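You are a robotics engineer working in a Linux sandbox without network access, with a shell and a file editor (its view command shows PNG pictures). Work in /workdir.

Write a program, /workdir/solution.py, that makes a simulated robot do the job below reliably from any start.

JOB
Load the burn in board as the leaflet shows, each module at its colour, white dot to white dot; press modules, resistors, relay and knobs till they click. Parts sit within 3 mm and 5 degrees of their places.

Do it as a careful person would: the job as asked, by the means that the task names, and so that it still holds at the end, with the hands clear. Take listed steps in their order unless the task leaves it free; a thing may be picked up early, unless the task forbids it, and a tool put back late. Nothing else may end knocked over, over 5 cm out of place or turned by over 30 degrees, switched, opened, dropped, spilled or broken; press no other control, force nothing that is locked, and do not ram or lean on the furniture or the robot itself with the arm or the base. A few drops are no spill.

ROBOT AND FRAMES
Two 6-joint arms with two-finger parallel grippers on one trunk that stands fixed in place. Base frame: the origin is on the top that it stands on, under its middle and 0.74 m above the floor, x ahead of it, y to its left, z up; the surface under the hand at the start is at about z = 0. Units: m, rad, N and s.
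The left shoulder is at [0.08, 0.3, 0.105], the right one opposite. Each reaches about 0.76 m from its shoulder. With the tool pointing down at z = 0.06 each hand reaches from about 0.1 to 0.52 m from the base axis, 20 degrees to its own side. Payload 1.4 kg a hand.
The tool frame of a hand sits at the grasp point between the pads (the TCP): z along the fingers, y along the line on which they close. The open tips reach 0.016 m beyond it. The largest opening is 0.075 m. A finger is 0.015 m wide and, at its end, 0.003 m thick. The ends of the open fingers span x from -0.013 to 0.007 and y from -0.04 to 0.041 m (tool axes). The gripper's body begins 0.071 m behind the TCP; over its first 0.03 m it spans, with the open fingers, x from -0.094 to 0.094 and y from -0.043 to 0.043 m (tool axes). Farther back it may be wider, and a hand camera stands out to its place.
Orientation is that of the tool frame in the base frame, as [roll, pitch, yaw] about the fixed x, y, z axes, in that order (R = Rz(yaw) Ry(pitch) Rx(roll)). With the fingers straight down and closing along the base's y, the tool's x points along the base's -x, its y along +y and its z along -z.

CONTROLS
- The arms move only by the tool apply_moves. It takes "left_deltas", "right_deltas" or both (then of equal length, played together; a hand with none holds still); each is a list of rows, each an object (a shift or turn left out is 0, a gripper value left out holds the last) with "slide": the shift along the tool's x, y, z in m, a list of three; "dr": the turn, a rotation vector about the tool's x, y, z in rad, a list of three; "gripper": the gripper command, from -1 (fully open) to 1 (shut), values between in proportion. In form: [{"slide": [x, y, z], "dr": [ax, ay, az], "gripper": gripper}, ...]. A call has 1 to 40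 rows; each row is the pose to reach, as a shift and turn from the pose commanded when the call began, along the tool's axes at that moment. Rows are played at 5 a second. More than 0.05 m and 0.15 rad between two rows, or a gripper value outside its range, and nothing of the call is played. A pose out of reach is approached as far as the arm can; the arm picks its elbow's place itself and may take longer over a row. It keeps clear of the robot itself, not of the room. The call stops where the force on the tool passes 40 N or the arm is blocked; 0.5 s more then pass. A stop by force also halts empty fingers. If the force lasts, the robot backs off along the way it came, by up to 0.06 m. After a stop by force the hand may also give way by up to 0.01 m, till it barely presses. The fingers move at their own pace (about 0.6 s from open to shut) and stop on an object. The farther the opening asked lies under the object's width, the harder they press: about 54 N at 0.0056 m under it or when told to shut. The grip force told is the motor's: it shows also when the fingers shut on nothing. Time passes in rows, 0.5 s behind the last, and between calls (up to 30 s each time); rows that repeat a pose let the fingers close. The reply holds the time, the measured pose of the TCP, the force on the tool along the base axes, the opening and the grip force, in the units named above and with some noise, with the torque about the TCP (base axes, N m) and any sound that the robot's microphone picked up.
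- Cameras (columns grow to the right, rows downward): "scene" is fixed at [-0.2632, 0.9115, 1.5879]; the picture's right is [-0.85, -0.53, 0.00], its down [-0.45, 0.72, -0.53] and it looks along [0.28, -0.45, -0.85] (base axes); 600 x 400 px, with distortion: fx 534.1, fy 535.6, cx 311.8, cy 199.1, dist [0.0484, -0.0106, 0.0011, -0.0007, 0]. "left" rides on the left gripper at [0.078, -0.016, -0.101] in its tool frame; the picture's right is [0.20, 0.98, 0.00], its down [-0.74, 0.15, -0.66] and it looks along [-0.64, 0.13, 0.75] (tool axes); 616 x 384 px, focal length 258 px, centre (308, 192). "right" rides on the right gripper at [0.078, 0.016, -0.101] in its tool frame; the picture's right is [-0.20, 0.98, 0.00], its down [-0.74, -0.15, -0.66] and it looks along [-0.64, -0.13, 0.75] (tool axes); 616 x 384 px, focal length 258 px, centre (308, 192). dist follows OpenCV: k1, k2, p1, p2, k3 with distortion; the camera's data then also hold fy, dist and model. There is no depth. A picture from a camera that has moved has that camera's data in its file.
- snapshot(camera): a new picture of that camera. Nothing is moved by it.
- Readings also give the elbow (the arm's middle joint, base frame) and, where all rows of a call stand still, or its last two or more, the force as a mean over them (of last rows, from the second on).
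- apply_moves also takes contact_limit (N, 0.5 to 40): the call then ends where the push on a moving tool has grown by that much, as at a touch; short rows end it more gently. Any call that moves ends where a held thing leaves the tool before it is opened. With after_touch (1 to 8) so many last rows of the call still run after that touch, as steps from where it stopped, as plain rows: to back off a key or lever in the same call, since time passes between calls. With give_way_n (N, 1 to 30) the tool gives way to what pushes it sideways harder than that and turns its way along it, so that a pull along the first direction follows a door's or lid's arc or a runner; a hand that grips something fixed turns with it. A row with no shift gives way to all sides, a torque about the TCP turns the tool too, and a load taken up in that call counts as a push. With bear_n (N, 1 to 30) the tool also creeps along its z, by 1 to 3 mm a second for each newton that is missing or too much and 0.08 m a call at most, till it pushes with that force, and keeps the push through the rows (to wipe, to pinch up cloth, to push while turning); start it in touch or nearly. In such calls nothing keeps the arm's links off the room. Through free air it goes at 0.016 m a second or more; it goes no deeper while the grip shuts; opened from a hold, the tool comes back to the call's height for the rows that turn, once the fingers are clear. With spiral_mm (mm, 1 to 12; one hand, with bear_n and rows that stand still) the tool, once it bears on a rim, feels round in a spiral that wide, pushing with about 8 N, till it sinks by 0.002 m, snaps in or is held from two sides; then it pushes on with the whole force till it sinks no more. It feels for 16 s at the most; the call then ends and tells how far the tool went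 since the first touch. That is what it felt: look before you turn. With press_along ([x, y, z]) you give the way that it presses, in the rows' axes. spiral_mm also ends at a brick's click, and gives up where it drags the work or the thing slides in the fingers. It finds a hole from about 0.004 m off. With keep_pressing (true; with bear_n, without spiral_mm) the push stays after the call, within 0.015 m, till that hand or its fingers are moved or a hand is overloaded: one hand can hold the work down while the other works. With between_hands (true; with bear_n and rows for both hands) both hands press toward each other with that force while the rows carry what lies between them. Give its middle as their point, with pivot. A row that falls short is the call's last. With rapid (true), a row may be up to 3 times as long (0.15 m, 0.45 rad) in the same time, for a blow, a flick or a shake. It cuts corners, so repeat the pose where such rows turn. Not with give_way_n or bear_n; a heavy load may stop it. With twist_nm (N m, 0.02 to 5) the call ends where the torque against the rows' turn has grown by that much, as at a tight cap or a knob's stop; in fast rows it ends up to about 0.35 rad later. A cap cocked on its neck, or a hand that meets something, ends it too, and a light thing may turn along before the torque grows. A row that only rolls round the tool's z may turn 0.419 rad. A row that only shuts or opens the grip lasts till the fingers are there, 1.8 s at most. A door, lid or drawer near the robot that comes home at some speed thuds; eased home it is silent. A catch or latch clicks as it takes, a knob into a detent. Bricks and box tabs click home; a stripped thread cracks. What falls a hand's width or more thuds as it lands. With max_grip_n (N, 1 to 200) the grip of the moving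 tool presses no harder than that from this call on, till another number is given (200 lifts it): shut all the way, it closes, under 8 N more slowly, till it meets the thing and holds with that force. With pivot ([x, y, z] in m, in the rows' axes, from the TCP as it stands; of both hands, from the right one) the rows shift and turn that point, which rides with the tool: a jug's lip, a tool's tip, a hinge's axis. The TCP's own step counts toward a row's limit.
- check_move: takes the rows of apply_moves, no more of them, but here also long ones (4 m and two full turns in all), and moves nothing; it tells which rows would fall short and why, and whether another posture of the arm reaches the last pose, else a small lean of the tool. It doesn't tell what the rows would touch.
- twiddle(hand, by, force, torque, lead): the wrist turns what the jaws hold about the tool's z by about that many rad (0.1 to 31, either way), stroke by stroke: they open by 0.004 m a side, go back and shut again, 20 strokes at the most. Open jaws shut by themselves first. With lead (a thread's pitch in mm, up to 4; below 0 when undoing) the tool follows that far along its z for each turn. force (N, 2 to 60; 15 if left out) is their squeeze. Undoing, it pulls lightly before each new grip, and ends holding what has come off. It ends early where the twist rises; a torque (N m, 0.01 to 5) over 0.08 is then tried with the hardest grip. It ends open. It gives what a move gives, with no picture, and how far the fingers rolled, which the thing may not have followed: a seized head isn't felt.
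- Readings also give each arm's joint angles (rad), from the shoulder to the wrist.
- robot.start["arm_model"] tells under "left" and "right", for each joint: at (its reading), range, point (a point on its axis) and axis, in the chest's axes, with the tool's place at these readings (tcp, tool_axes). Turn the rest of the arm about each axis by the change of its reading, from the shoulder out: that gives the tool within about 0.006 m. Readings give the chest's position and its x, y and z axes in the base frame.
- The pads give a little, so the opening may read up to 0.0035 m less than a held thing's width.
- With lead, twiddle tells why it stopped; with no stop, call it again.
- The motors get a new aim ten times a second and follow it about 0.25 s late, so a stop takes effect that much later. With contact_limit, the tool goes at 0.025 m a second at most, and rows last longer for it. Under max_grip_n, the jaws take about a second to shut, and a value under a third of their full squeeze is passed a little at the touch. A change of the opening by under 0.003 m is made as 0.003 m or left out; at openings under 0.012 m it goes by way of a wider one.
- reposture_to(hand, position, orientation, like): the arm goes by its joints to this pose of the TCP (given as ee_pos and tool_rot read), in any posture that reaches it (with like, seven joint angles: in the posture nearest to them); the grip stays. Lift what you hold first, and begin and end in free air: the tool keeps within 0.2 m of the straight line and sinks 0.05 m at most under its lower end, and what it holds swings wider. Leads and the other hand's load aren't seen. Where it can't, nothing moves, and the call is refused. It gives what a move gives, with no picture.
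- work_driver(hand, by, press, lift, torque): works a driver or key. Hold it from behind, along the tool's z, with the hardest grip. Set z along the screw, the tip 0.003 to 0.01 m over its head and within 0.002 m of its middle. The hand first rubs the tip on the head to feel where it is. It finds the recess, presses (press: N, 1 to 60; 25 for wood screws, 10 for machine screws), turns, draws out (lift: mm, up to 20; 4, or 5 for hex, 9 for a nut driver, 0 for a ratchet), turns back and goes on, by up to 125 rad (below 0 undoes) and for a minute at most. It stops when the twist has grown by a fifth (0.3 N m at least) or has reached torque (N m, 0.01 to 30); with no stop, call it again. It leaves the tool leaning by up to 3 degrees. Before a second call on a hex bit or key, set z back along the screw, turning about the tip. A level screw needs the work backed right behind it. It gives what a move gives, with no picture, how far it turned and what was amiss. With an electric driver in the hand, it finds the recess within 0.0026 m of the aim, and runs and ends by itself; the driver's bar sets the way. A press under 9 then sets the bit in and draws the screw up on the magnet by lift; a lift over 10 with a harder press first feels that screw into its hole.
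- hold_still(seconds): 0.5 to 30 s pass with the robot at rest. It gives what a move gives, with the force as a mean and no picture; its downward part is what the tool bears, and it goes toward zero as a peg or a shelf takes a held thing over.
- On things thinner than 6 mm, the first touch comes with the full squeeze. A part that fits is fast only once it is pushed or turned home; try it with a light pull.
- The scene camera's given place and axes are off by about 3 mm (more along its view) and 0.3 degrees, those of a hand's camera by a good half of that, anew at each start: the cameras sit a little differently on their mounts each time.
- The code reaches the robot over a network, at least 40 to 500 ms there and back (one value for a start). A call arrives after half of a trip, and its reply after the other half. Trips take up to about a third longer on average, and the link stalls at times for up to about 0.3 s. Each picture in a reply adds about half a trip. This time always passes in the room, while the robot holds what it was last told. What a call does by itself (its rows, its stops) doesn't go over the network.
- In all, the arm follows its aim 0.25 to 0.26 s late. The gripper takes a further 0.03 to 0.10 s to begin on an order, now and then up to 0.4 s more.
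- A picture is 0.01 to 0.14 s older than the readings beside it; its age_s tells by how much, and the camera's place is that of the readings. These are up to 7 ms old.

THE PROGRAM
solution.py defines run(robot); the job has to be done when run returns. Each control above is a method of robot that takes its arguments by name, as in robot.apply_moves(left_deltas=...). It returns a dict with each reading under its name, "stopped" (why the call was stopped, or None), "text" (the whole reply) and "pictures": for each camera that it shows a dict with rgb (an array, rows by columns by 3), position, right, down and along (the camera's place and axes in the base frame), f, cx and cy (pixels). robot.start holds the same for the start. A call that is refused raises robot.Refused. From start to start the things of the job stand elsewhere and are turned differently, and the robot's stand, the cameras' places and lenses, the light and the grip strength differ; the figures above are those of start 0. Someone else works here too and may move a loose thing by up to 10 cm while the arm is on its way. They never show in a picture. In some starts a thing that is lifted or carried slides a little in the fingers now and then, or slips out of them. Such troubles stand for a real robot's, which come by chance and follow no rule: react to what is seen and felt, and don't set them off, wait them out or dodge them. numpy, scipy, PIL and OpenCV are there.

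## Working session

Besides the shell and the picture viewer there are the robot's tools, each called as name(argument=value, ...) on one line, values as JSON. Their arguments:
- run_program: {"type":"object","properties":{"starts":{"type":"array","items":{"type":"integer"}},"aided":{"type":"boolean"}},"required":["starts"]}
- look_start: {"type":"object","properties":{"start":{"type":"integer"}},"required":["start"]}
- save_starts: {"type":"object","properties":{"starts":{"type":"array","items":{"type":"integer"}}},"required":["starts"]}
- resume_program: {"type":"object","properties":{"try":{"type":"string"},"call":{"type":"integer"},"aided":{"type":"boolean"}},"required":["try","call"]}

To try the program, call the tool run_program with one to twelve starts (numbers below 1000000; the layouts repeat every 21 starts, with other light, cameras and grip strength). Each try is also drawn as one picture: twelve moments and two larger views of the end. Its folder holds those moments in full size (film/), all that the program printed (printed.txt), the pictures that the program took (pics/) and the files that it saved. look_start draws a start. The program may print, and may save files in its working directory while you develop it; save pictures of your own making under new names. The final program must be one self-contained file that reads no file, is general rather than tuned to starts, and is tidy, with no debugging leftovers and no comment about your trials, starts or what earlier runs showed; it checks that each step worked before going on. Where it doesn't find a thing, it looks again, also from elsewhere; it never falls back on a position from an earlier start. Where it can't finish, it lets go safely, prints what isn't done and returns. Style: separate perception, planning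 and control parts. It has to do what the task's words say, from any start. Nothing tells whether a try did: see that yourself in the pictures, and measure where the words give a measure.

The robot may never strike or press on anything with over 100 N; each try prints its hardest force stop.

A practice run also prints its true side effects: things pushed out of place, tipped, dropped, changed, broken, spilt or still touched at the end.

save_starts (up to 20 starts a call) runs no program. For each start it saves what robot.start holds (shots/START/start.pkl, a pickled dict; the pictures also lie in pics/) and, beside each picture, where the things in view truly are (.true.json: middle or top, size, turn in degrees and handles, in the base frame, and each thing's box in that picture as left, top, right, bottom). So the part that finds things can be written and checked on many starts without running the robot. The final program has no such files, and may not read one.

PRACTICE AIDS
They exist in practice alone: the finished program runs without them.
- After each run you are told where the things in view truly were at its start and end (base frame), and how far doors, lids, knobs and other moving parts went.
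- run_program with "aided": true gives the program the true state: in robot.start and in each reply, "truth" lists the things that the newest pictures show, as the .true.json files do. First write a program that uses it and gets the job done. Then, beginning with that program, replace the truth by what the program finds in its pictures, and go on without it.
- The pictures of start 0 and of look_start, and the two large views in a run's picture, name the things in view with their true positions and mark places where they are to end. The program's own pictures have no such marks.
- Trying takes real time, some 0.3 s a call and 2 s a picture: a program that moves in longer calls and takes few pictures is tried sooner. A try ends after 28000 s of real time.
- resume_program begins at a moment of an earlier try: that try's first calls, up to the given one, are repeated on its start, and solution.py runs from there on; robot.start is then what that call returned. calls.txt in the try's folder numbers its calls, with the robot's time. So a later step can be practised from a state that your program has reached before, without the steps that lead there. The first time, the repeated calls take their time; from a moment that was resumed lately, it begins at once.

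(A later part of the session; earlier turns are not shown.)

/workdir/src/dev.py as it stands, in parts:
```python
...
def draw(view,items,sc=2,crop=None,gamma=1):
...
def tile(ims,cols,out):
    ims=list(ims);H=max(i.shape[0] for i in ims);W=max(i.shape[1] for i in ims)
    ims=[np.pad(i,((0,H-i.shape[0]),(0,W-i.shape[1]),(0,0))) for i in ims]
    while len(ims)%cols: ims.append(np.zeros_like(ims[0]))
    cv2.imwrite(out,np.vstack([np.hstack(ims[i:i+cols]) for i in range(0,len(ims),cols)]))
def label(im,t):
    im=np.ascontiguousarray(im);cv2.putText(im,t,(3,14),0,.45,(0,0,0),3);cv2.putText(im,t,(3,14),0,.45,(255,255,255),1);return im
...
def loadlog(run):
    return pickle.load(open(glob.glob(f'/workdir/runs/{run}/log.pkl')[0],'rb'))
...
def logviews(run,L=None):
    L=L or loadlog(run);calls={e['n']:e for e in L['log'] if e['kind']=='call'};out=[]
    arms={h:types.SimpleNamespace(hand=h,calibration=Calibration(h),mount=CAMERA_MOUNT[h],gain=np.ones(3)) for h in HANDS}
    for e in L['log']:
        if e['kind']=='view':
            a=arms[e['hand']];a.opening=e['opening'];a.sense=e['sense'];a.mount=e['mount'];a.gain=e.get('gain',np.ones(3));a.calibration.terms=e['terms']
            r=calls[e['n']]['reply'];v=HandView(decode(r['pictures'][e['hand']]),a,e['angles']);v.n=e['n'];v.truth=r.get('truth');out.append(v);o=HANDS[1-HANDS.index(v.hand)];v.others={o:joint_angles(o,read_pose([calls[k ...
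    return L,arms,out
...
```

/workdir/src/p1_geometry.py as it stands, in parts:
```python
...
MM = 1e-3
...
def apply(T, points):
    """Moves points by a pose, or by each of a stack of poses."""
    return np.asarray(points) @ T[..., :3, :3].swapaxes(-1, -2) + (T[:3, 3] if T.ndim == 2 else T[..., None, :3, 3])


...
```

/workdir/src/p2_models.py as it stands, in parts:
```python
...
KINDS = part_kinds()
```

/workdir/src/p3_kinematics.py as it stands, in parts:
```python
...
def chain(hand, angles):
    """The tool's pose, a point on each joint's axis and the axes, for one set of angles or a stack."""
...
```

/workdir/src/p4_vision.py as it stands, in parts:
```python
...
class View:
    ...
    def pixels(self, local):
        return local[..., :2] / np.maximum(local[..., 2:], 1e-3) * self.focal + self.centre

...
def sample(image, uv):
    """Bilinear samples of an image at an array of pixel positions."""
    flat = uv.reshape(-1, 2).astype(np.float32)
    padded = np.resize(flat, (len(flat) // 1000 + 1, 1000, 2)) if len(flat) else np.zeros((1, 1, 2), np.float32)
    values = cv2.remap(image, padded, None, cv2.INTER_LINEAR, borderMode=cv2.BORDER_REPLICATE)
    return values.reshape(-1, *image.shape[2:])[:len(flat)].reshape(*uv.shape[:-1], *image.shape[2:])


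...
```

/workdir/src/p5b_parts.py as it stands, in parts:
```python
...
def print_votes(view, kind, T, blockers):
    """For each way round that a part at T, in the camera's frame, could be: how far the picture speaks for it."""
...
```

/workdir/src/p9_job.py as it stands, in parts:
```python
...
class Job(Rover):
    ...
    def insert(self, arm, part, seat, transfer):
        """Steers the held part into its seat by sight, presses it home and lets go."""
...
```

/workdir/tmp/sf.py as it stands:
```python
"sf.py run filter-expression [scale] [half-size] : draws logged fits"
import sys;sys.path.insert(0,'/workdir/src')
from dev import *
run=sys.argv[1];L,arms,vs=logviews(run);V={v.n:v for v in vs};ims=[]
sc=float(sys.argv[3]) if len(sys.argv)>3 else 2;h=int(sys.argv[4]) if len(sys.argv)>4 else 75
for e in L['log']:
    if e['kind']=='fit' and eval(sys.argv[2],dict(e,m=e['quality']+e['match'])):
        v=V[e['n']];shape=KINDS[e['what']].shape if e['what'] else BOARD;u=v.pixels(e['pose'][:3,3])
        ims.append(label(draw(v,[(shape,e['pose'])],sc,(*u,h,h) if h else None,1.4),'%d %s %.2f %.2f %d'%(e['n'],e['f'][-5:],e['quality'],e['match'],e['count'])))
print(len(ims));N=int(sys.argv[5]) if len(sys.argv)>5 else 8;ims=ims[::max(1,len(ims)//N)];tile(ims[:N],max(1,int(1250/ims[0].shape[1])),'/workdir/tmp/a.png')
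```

View /workdir/tmp/b.png

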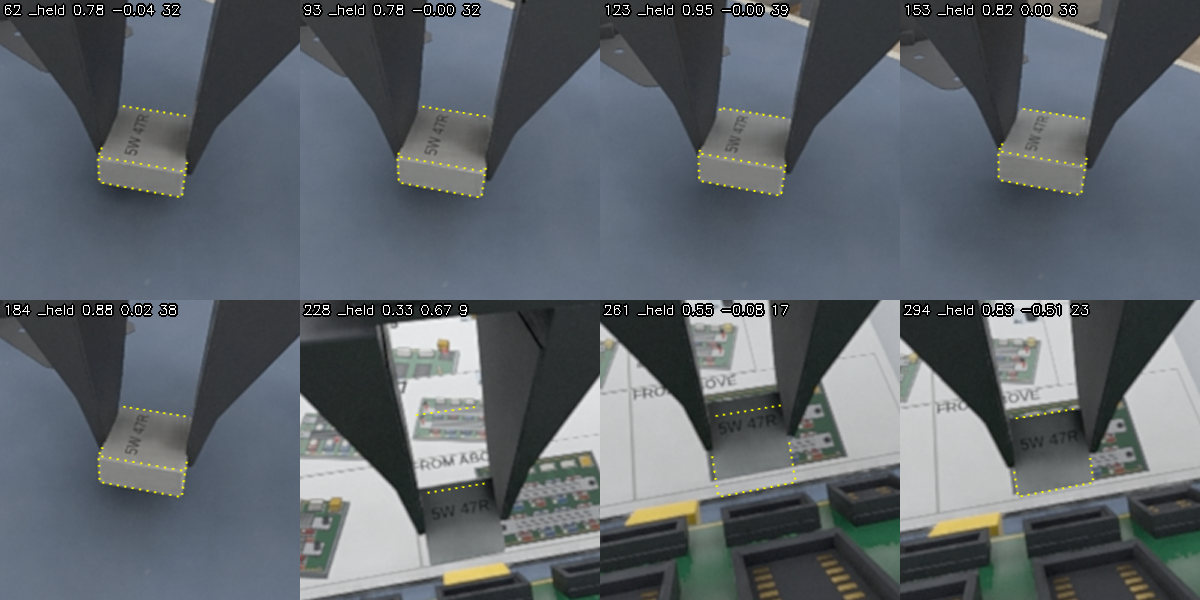

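View /workdir/tmp/a.png

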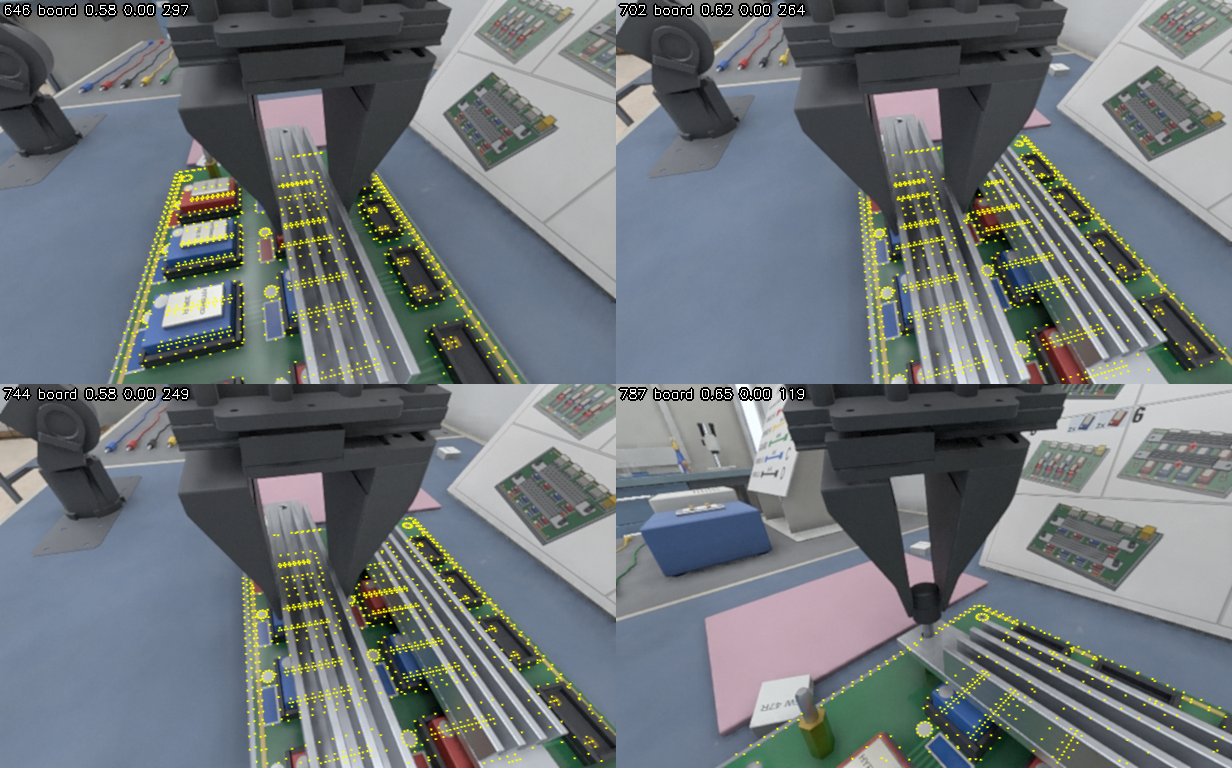

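```bash
cd /workdir; grep -v "stops so far" runs/013_start0/printed.txt | head -8 | cut -c1-200; python tmp/sf.py 013_start24 "f=='refit_loose' and m<1.15 and n>60" 1.5 100 4; python - <<'E'
import sys;sys.path.insert(0,'/workdir/src')
from dev import *
L=loadlog('013_start0')
for e in L['log']:
    if e['kind']=='plan' and e['n']<140 and e['transfer']:
        t=e['transfer'];print(e['n'],e['seat'],t['hand'],t['source'][:3,3],t['target'][:3,3],t['final'],t['cost'],(t['target']@t['grip'])[:3,2])
    if e['kind']=='send' and e['n']>128: print(e['n'],e['by'],e['hand'],e['angles'],chain(e['hand'],e['angles'])[0][:3,3])
L=loadlog('013_start5')
for e in L['log']:
    if e['kind']=='call' and e['reply'].get('heard'): print(e['n'],e['reply']['heard'],end='; ')
    if e['kind']=='plan' and 'relay' in e['seat']: t=e['transfer'];print(e['n'],e['seat'],t['hand'],t['final'],t['cost'],(t['target']@t['grip'])[:3,2],e['votes'])
E
```

```text
19 parts
   the right arm stopped: stopped in row 4 (right hand): the arm was blocked; the commanded pose is now the measured one
   the right arm stopped: stopped in row 4 (right hand): the arm was blocked; the commanded pose is now the measured one
   the right arm stopped: ["row 1 (row 1: the arm would meet the robot's body; short by 0.004 m and 0.017 rad)"]
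   no clear way for the right arm
resistor 2   no clear way for the right arm
   no clear way for the right arm
   no clear way for the right arm
16
49 resistor 1 left [0.2261 0.4537 0.006 ] [ 0.11  -0.115  0.006] False 6.6369004 [-0.0755 -0.0436 -0.9962]
62 resistor 1 right [ 0.1104 -0.1136  0.006 ] [0.4228 0.1299 0.038 ] True 4.997938 [ 0.7656 -0.0262 -0.6428]
65 resistor 1 right [ 0.1055 -0.1104  0.006 ] [0.4228 0.1299 0.038 ] True 4.8652487 [ 0.7656 -0.0262 -0.6428]
98 resistor 1 right [ 0.098  -0.1158  0.006 ] [0.4228 0.1299 0.038 ] True 5.0098963 [ 0.7656 -0.0262 -0.6428]
130 follow right [ 0.4751 -0.3898  2.7683  0.789   0.6902 -1.3941] [ 0.1031 -0.1212  0.0392]
132 follow right [ 0.4739 -0.3215  2.8126  0.6872  0.7164 -1.406 ] [ 0.1013 -0.1193  0.0263]
133 set_fingers right [ 0.4687 -0.327   2.8139  0.7179  0.7186 -1.4092] [ 0.0976 -0.1216  0.0274]
134 follow right [ 0.468  -0.4575  2.7271  0.8792  0.7118 -1.3937] [ 0.1038 -0.1194  0.0586]
134 resistor 1 right [ 0.091 -0.119  0.006] [0.4228 0.1299 0.038 ] True 5.6341743 [ 0.7656 -0.0262 -0.6428]
135 follow right [ 0.4751 -0.49    2.7409  0.8836  0.7133 -1.4054] [ 0.1001 -0.1201  0.0591]
136 follow right [ 0.4734 -0.5467  2.704   0.9817  0.7103 -1.4046] [ 0.0963 -0.1226  0.0731]
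137 resistor 1 right [ 0.091 -0.119  0.006] [0.4228 0.1299 0.038 ] True 5.6965485 [ 0.7656 -0.0262 -0.6428]
137 resistor 2 right [ 0.091 -0.119  0.006] [0.4212 0.0819 0.038 ] True 5.555266 [ 0.7656 -0.0262 -0.6428]
137 resistor 2 right [ 0.091 -0.119  0.006] [0.4212 0.0819 0.038 ] True 5.555266 [ 0.7656 -0.0262 -0.6428]
137 resistor 2 right [ 0.091 -0.119  0.006] [0.4212 0.0819 0.038 ] True 5.555266 [ 0.7656 -0.0262 -0.6428]
137 resistor 2 right [ 0.091 -0.119  0.006] [0.4212 0.0819 0.038 ] True 5.555266 [ 0.7656 -0.0262 -0.6428]
137 resistor 3 right [ 0.091 -0.119  0.006] [0.4196 0.034  0.038 ] True 5.553976 [ 0.7656 -0.0262 -0.6428]
137 resistor 3 right [ 0.091 -0.119  0.006] [0.4196 0.034  0.038 ] True 5.553976 [ 0.7656 -0.0262 -0.6428]
137 resistor 3 right [ 0.091 -0.119  0.006] [0.4196 0.034  0.038 ] True 5.553976 [ 0.7656 -0.0262 -0.6428]
137 resistor 3 right [ 0.091 -0.119  0.006] [0.4196 0.034  0.038 ] True 5.553976 [ 0.7656 -0.0262 -0.6428]
137 resistor 4 right [ 0.091 -0.119  0.006] [ 0.4179 -0.014   0.038 ] True 5.552507 [ 0.7656 -0.0262 -0.6428]
137 resistor 4 right [ 0.091 -0.119  0.006] [ 0.4179 -0.014   0.038 ] True 5.552507 [ 0.7656 -0.0262 -0.6428]
137 resistor 4 right [ 0.091 -0.119  0.006] [ 0.4179 -0.014   0.038 ] True 5.552507 [ 0.7656 -0.0262 -0.6428]
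137 resistor 4 right [ 0.091 -0.119  0.006] [ 0.4179 -0.014   0.038 ] True 5.552507 [ 0.7656 -0.0262 -0.6428]
137 blue module 1 left [0.2228 0.3822 0.0085] [0.3669 0.1318 0.0325] True 1.8464395 [ 0. -0. -1.]
137 blue module 1 left [0.2228 0.3822 0.0085] [0.3669 0.1318 0.0325] True 1.8464395 [ 0. -0. -1.]
137 blue module 1 left [0.2228 0.3822 0.0085] [0.3669 0.1318 0.0325] True 1.8464395 [ 0. -0. -1.]
137 blue module 1 left [0.2228 0.3822 0.0085] [0.3669 0.1318 0.0325] True 1.8464395 [ 0. -0. -1.]
137 red module 1 left [0.4828 0.3116 0.0145] [0.3652 0.0839 0.0325] True 1.8464074 [-0.  0. -1.]
137 red module 1 left [0.4828 0.3116 0.0145] [0.3652 0.0839 0.0325] True 1.8464074 [-0.  0. -1.]
137 red module 1 left [0.4828 0.3116 0.0145] [0.3652 0.0839 0.0325] True 1.8464074 [-0.  0. -1.]
137 red module 1 left [0.4828 0.3116 0.0145] [0.3652 0.0839 0.0325] True 1.8464074 [-0.  0. -1.]
137 blue module 2 left [0.4991 0.2315 0.0145] [0.3636 0.0359 0.0325] True 2.0273752 [-0. -0. -1.]
137 blue module 2 left [0.4991 0.2315 0.0145] [0.3636 0.0359 0.0325] True 2.0273752 [-0. -0. -1.]
137 blue module 2 left [0.4991 0.2315 0.0145] [0.3636 0.0359 0.0325] True 2.0273752 [-0. -0. -1.]
137 blue module 2 left [0.4991 0.2315 0.0145] [0.3636 0.0359 0.0325] True 2.0273752 [-0. -0. -1.]
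137 red module 2 left [0.3114 0.2913 0.0145] [ 0.22   -0.015   0.0085] False 3.5842361 [ 0.  0. -1.]
137 red module 2 left [0.3114 0.2913 0.0145] [ 0.22   -0.015   0.0085] False 3.5842361 [ 0.  0. -1.]
137 red module 2 left [0.3114 0.2913 0.0145] [ 0.22   -0.015   0.0085] False 3.5842361 [ 0.  0. -1.]
137 red module 2 left [0.3114 0.2913 0.0145] [ 0.22   -0.015   0.0085] False 3.5842361 [ 0.  0. -1.]
137 red module 3 left [0.3114 0.2913 0.0145] [0.2989 0.1342 0.0325] True 2.1091475 [-0.  0. -1.]
137 red module 3 left [0.3114 0.2913 0.0145] [0.2989 0.1342 0.0325] True 2.1091475 [-0.  0. -1.]
137 red module 3 left [0.3114 0.2913 0.0145] [0.2989 0.1342 0.0325] True 2.1091475 [-0.  0. -1.]
137 red module 3 left [0.3114 0.2913 0.0145] [0.2989 0.1342 0.0325] True 2.1091475 [-0.  0. -1.]
137 blue module 3 left [0.4208 0.3119 0.0145] [0.2973 0.0862 0.0325] True 1.8430951 [ 0.  0. -1.]
137 blue module 3 left [0.4208 0.3119 0.0145] [0.2973 0.0862 0.0325] True 1.8430951 [ 0.  0. -1.]
137 blue module 3 left [0.4208 0.3119 0.0145] [0.2973 0.0862 0.0325] True 1.8430951 [ 0.  0. -1.]
137 blue module 3 left [0.4208 0.3119 0.0145] [0.2973 0.0862 0.0325] True 1.8430951 [ 0.  0. -1.]
137 blue module 4 left [0.4208 0.3119 0.0145] [0.2956 0.0382 0.0325] True 1.8413455 [ 0.  0. -1.]
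137 blue module 4 left [0.4208 0.3119 0.0145] [0.2956 0.0382 0.0325] True 1.8413455 [ 0.  0. -1.]
137 blue module 4 left [0.4208 0.3119 0.0145] [0.2956 0.0382 0.0325] True 1.8413455 [ 0.  0. -1.]
137 blue module 4 left [0.4208 0.3119 0.0145] [0.2956 0.0382 0.0325] True 1.8413455 [ 0.  0. -1.]
137 red module 4 left [0.4198 0.2558 0.0145] [ 0.294  -0.0098  0.0325] True 1.8952355 [ 0. -0. -1.]
137 red module 4 left [0.4198 0.2558 0.0145] [ 0.294  -0.0098  0.0325] True 1.8952355 [ 0. -0. -1.]
137 red module 4 left [0.4198 0.2558 0.0145] [ 0.294  -0.0098  0.0325] True 1.8952355 [ 0. -0. -1.]
137 red module 4 left [0.4198 0.2558 0.0145] [ 0.294  -0.0098  0.0325] True 1.8952355 [ 0. -0. -1.]
137 heat sink 1 right [ 0.4266 -0.3487  0.0105] [0.3644 0.0599 0.0515] True 1.9193876 [ 0.0089  0.2587 -0.9659]
137 heat sink 1 right [ 0.4266 -0.3487  0.0105] [0.3644 0.0599 0.0515] True 1.9193876 [ 0.0089  0.2587 -0.9659]
137 heat sink 1 right [ 0.4266 -0.3487  0.0105] [0.3644 0.0599 0.0515] True 1.9193876 [ 0.0089  0.2587 -0.9659]
137 heat sink 1 right [ 0.4266 -0.3487  0.0105] [0.3644 0.0599 0.0515] True 1.9193876 [ 0.0089  0.2587 -0.9659]
137 heat sink 2 right [ 0.4266 -0.3487  0.0105] [0.2965 0.0622 0.0515] True 1.6817386 [ 0.0059  0.1735 -0.9848]
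137 heat sink 2 right [ 0.4266 -0.3487  0.0105] [0.2965 0.0622 0.0515] True 1.6817386 [ 0.0059  0.1735 -0.9848]
137 heat sink 2 right [ 0.4266 -0.3487  0.0105] [0.2965 0.0622 0.0515] True 1.6817386 [ 0.0059  0.1735 -0.9848]
137 heat sink 2 right [ 0.4266 -0.3487  0.0105] [0.2965 0.0622 0.0515] True 1.6817386 [ 0.0059  0.1735 -0.9848]
137 knob 1 left [ 0.2983 -0.1074  0.009 ] [0.3681 0.1678 0.055 ] True 1.6727782 [-0. -0. -1.]
137 knob 1 left [ 0.2983 -0.1074  0.009 ] [0.3681 0.1678 0.055 ] True 1.6727782 [-0. -0. -1.]
137 knob 1 left [ 0.2983 -0.1074  0.009 ] [0.3681 0.1678 0.055 ] True 1.6727782 [-0. -0. -1.]
137 knob 1 left [ 0.2983 -0.1074  0.009 ] [0.3681 0.1678 0.055 ] True 1.6727782 [-0. -0. -1.]
137 knob 2 right [ 0.2983 -0.1074  0.009 ] [ 0.3607 -0.0481  0.055 ] True 1.4992223 [-0. -0. -1.]
137 knob 2 right [ 0.2983 -0.1074  0.009 ] [ 0.3607 -0.0481  0.055 ] True 1.4992223 [-0. -0. -1.]
137 knob 2 right [ 0.2983 -0.1074  0.009 ] [ 0.3607 -0.0481  0.055 ] True 1.4992223 [-0. -0. -1.]
137 knob 2 right [ 0.2983 -0.1074  0.009 ] [ 0.3607 -0.0481  0.055 ] True 1.4992223 [-0. -0. -1.]
137 knob 3 left [ 0.2983 -0.1074  0.009 ] [0.3002 0.1701 0.055 ] True 1.6618161 [ 0. -0. -1.]
137 knob 3 left [ 0.2983 -0.1074  0.009 ] [0.3002 0.1701 0.055 ] True 1.6618161 [ 0. -0. -1.]
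137 knob 3 left [ 0.2983 -0.1074  0.009 ] [0.3002 0.1701 0.055 ] True 1.6618161 [ 0. -0. -1.]
137 knob 3 left [ 0.2983 -0.1074  0.009 ] [0.3002 0.1701 0.055 ] True 1.6618161 [ 0. -0. -1.]
137 knob 4 right [ 0.2983 -0.1074  0.009 ] [ 0.2928 -0.0457  0.055 ] True 1.4728415 [-0. -0. -1.]
137 knob 4 right [ 0.2983 -0.1074  0.009 ] [ 0.2928 -0.0457  0.055 ] True 1.4728415 [-0. -0. -1.]
137 knob 4 right [ 0.2983 -0.1074  0.009 ] [ 0.2928 -0.0457  0.055 ] True 1.4728415 [-0. -0. -1.]
137 knob 4 right [ 0.2983 -0.1074  0.009 ] [ 0.2928 -0.0457  0.055 ] True 1.4728415 [-0. -0. -1.]
316 relay 1 left False 4.3664145 [-0.6428 -0.     -0.766 ] [-0.6634  1.3268  1.3268  0.      0.     -0.6634  0.      0.    ]
331 relay 1 right True 1.4985985 [-0.0003  0.0872 -0.9962] [-1.6634  3.3268  3.3268  0.      0.     -1.6634  0.      0.    ]
393 snap; 420 snap; 450 snap; 511 snap; 539 snap; 563 snap; 591 snap; 625 snap; 
```

View /workdir/tmp/a.png

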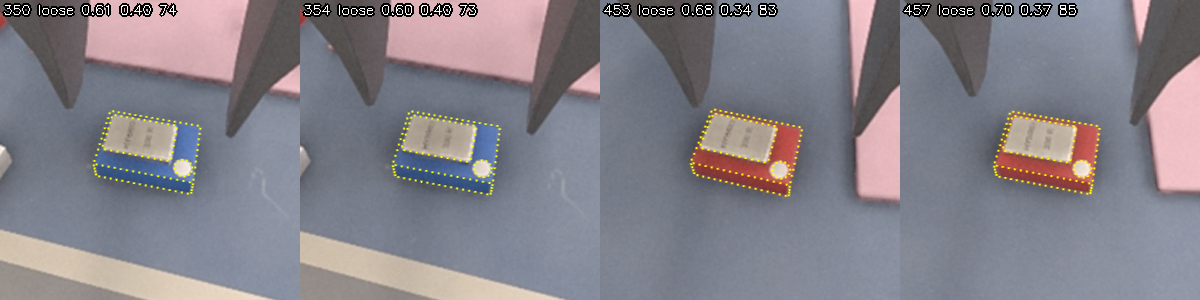

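```bash
cd /workdir; python - <<'E'
import sys;sys.path.insert(0,'/workdir/src')
from dev import *
ims=[]
for run in ('011_start0','013_start5','013_start24'):
    L,arms,vs=logviews(run);last=None;V={v.n:v for v in vs}
    for e in L['log']:
        if e['kind']=='call':
            for t in e['reply'].get('truth') or []:
                if t['name'].startswith('relay'):
                    d={k:v for k,v in t.items() if k not in('box','name') and 'box' not in k}
                    if str(d)!=last: print(run,e['n'],str(d)[:260]);last=str(d)
    f=[e for e in L['log'] if e['kind']=='fit' and e['what']=='relay']
    for e in f[-3:]:
        v=V[e['n']];ims.append(label(draw(v,[],2,(*v.pixels(e['pose'][:3,3]),50,50),1.2),run[4:]+' %d'%e['n']))
    if run=='013_start5':
        print([(e['n'],e['by'],e['force'].round(0).tolist(),round(chain(e['hand'],e['angles'])[0][2,3]*1e3,1)) for e in L['log'] if e['kind']=='send' and f[-2]['n']<e['n']<f[-1]['n']])
tile(ims,6,'tmp/a.png')
E
```

```text
[(353, 'follow', [5.0, 2.0, 1.0], np.float64(54.7)), (354, 'nudge', [2.0, 0.0, -2.0], np.float64(55.5)), (355, 'nudge', [3.0, 2.0, -0.0], np.float64(58.0)), (356, 'follow', [-0.0, 0.0, 1.0], np.float64(50.6)), (357, 'ease_to', [0.0, 1.0, 7.0], np.float64(46.2)), (358, 'ease_to', [-2.0, -0.0, 12.0], np.float64(44.9)), (359, 'ease_to', [-2.0, 0.0, 18.0], np.float64(43.9)), (360, 'ease_to', [-1.0, 1.0, 24.0], np.float64(42.4)), (361, 'ease_to', [0.0, 1.0, 28.0], np.float64(37.1)), (362, 'ease_to', [-1.0, 0.0, 4.0], np.float64(46.9)), (363, 'set_fingers', [-1.0, -0.0, 1.0], np.float64(46.9)), (364, 'follow', [-1.0, -1.0, -2.0], np.float64(79.6))]
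```

View /workdir/tmp/a.png

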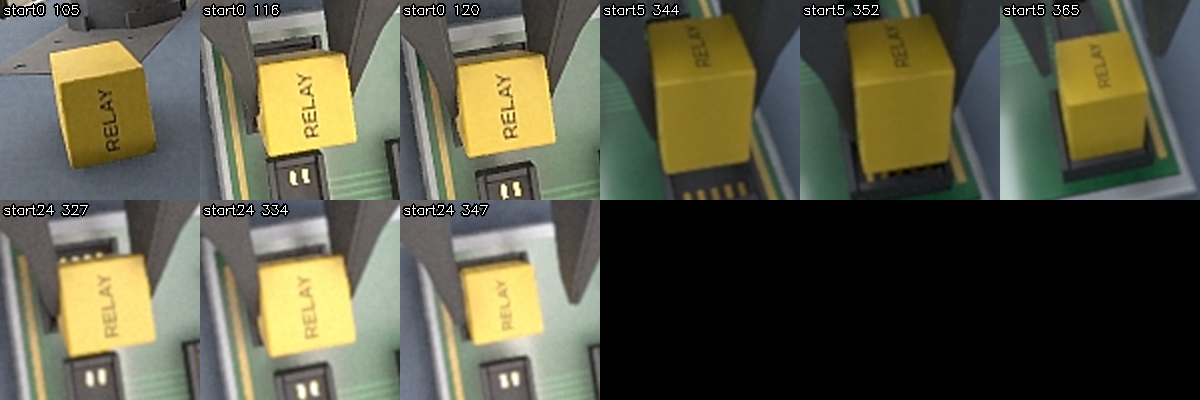

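```bash
cd /workdir; cat > tmp/txt.py <<'E'
import sys;sys.path.insert(0,'/workdir/src')
from dev import *
def lettering(text,size):
    sheet=np.zeros((80,400),np.uint8);cv2.putText(sheet,text,(10,60),cv2.FONT_HERSHEY_SIMPLEX,2,255,7)
    x,y,w,h=cv2.boundingRect(sheet);return cv2.resize(sheet[y:y+h,x:x+w],size,interpolation=cv2.INTER_AREA)
ims=[];k=KINDS['relay']
u,w=np.meshgrid(np.arange(-9,9.1,.125),np.arange(4,-4.1,-.125));P=np.stack([u,w,0*u],-1)*MM
for run in ('011_start0','013_start5','013_start24'):
    L,arms,vs=logviews(run);V={v.n:v for v in vs}
    for e in [e for e in L['log'] if e['kind']=='fit' and e['what']=='relay']:
        v=V[e['n']];vo=print_votes(v,k,e['pose'],np.zeros((0,10,4)))
        if vo.max()>.3:
            F=e['pose']@k.same_look[vo.argmax()]@k.print_frame;g=sample(v.rgb,v.pixels(apply(F,P)))[...,:2].sum(-1)
            g=cv2.normalize(g,None,0,255,cv2.NORM_MINMAX).astype(np.uint8);ims.append(cv2.cvtColor(g,cv2.COLOR_GRAY2BGR))
ims.append(cv2.cvtColor(255-np.pad(lettering('RELAY',(120,32)),((16,17),(12,13))),cv2.COLOR_GRAY2BGR))
tile(ims,7,'tmp/a.png')
E
python tmp/txt.py
```

```text
(no output)
```

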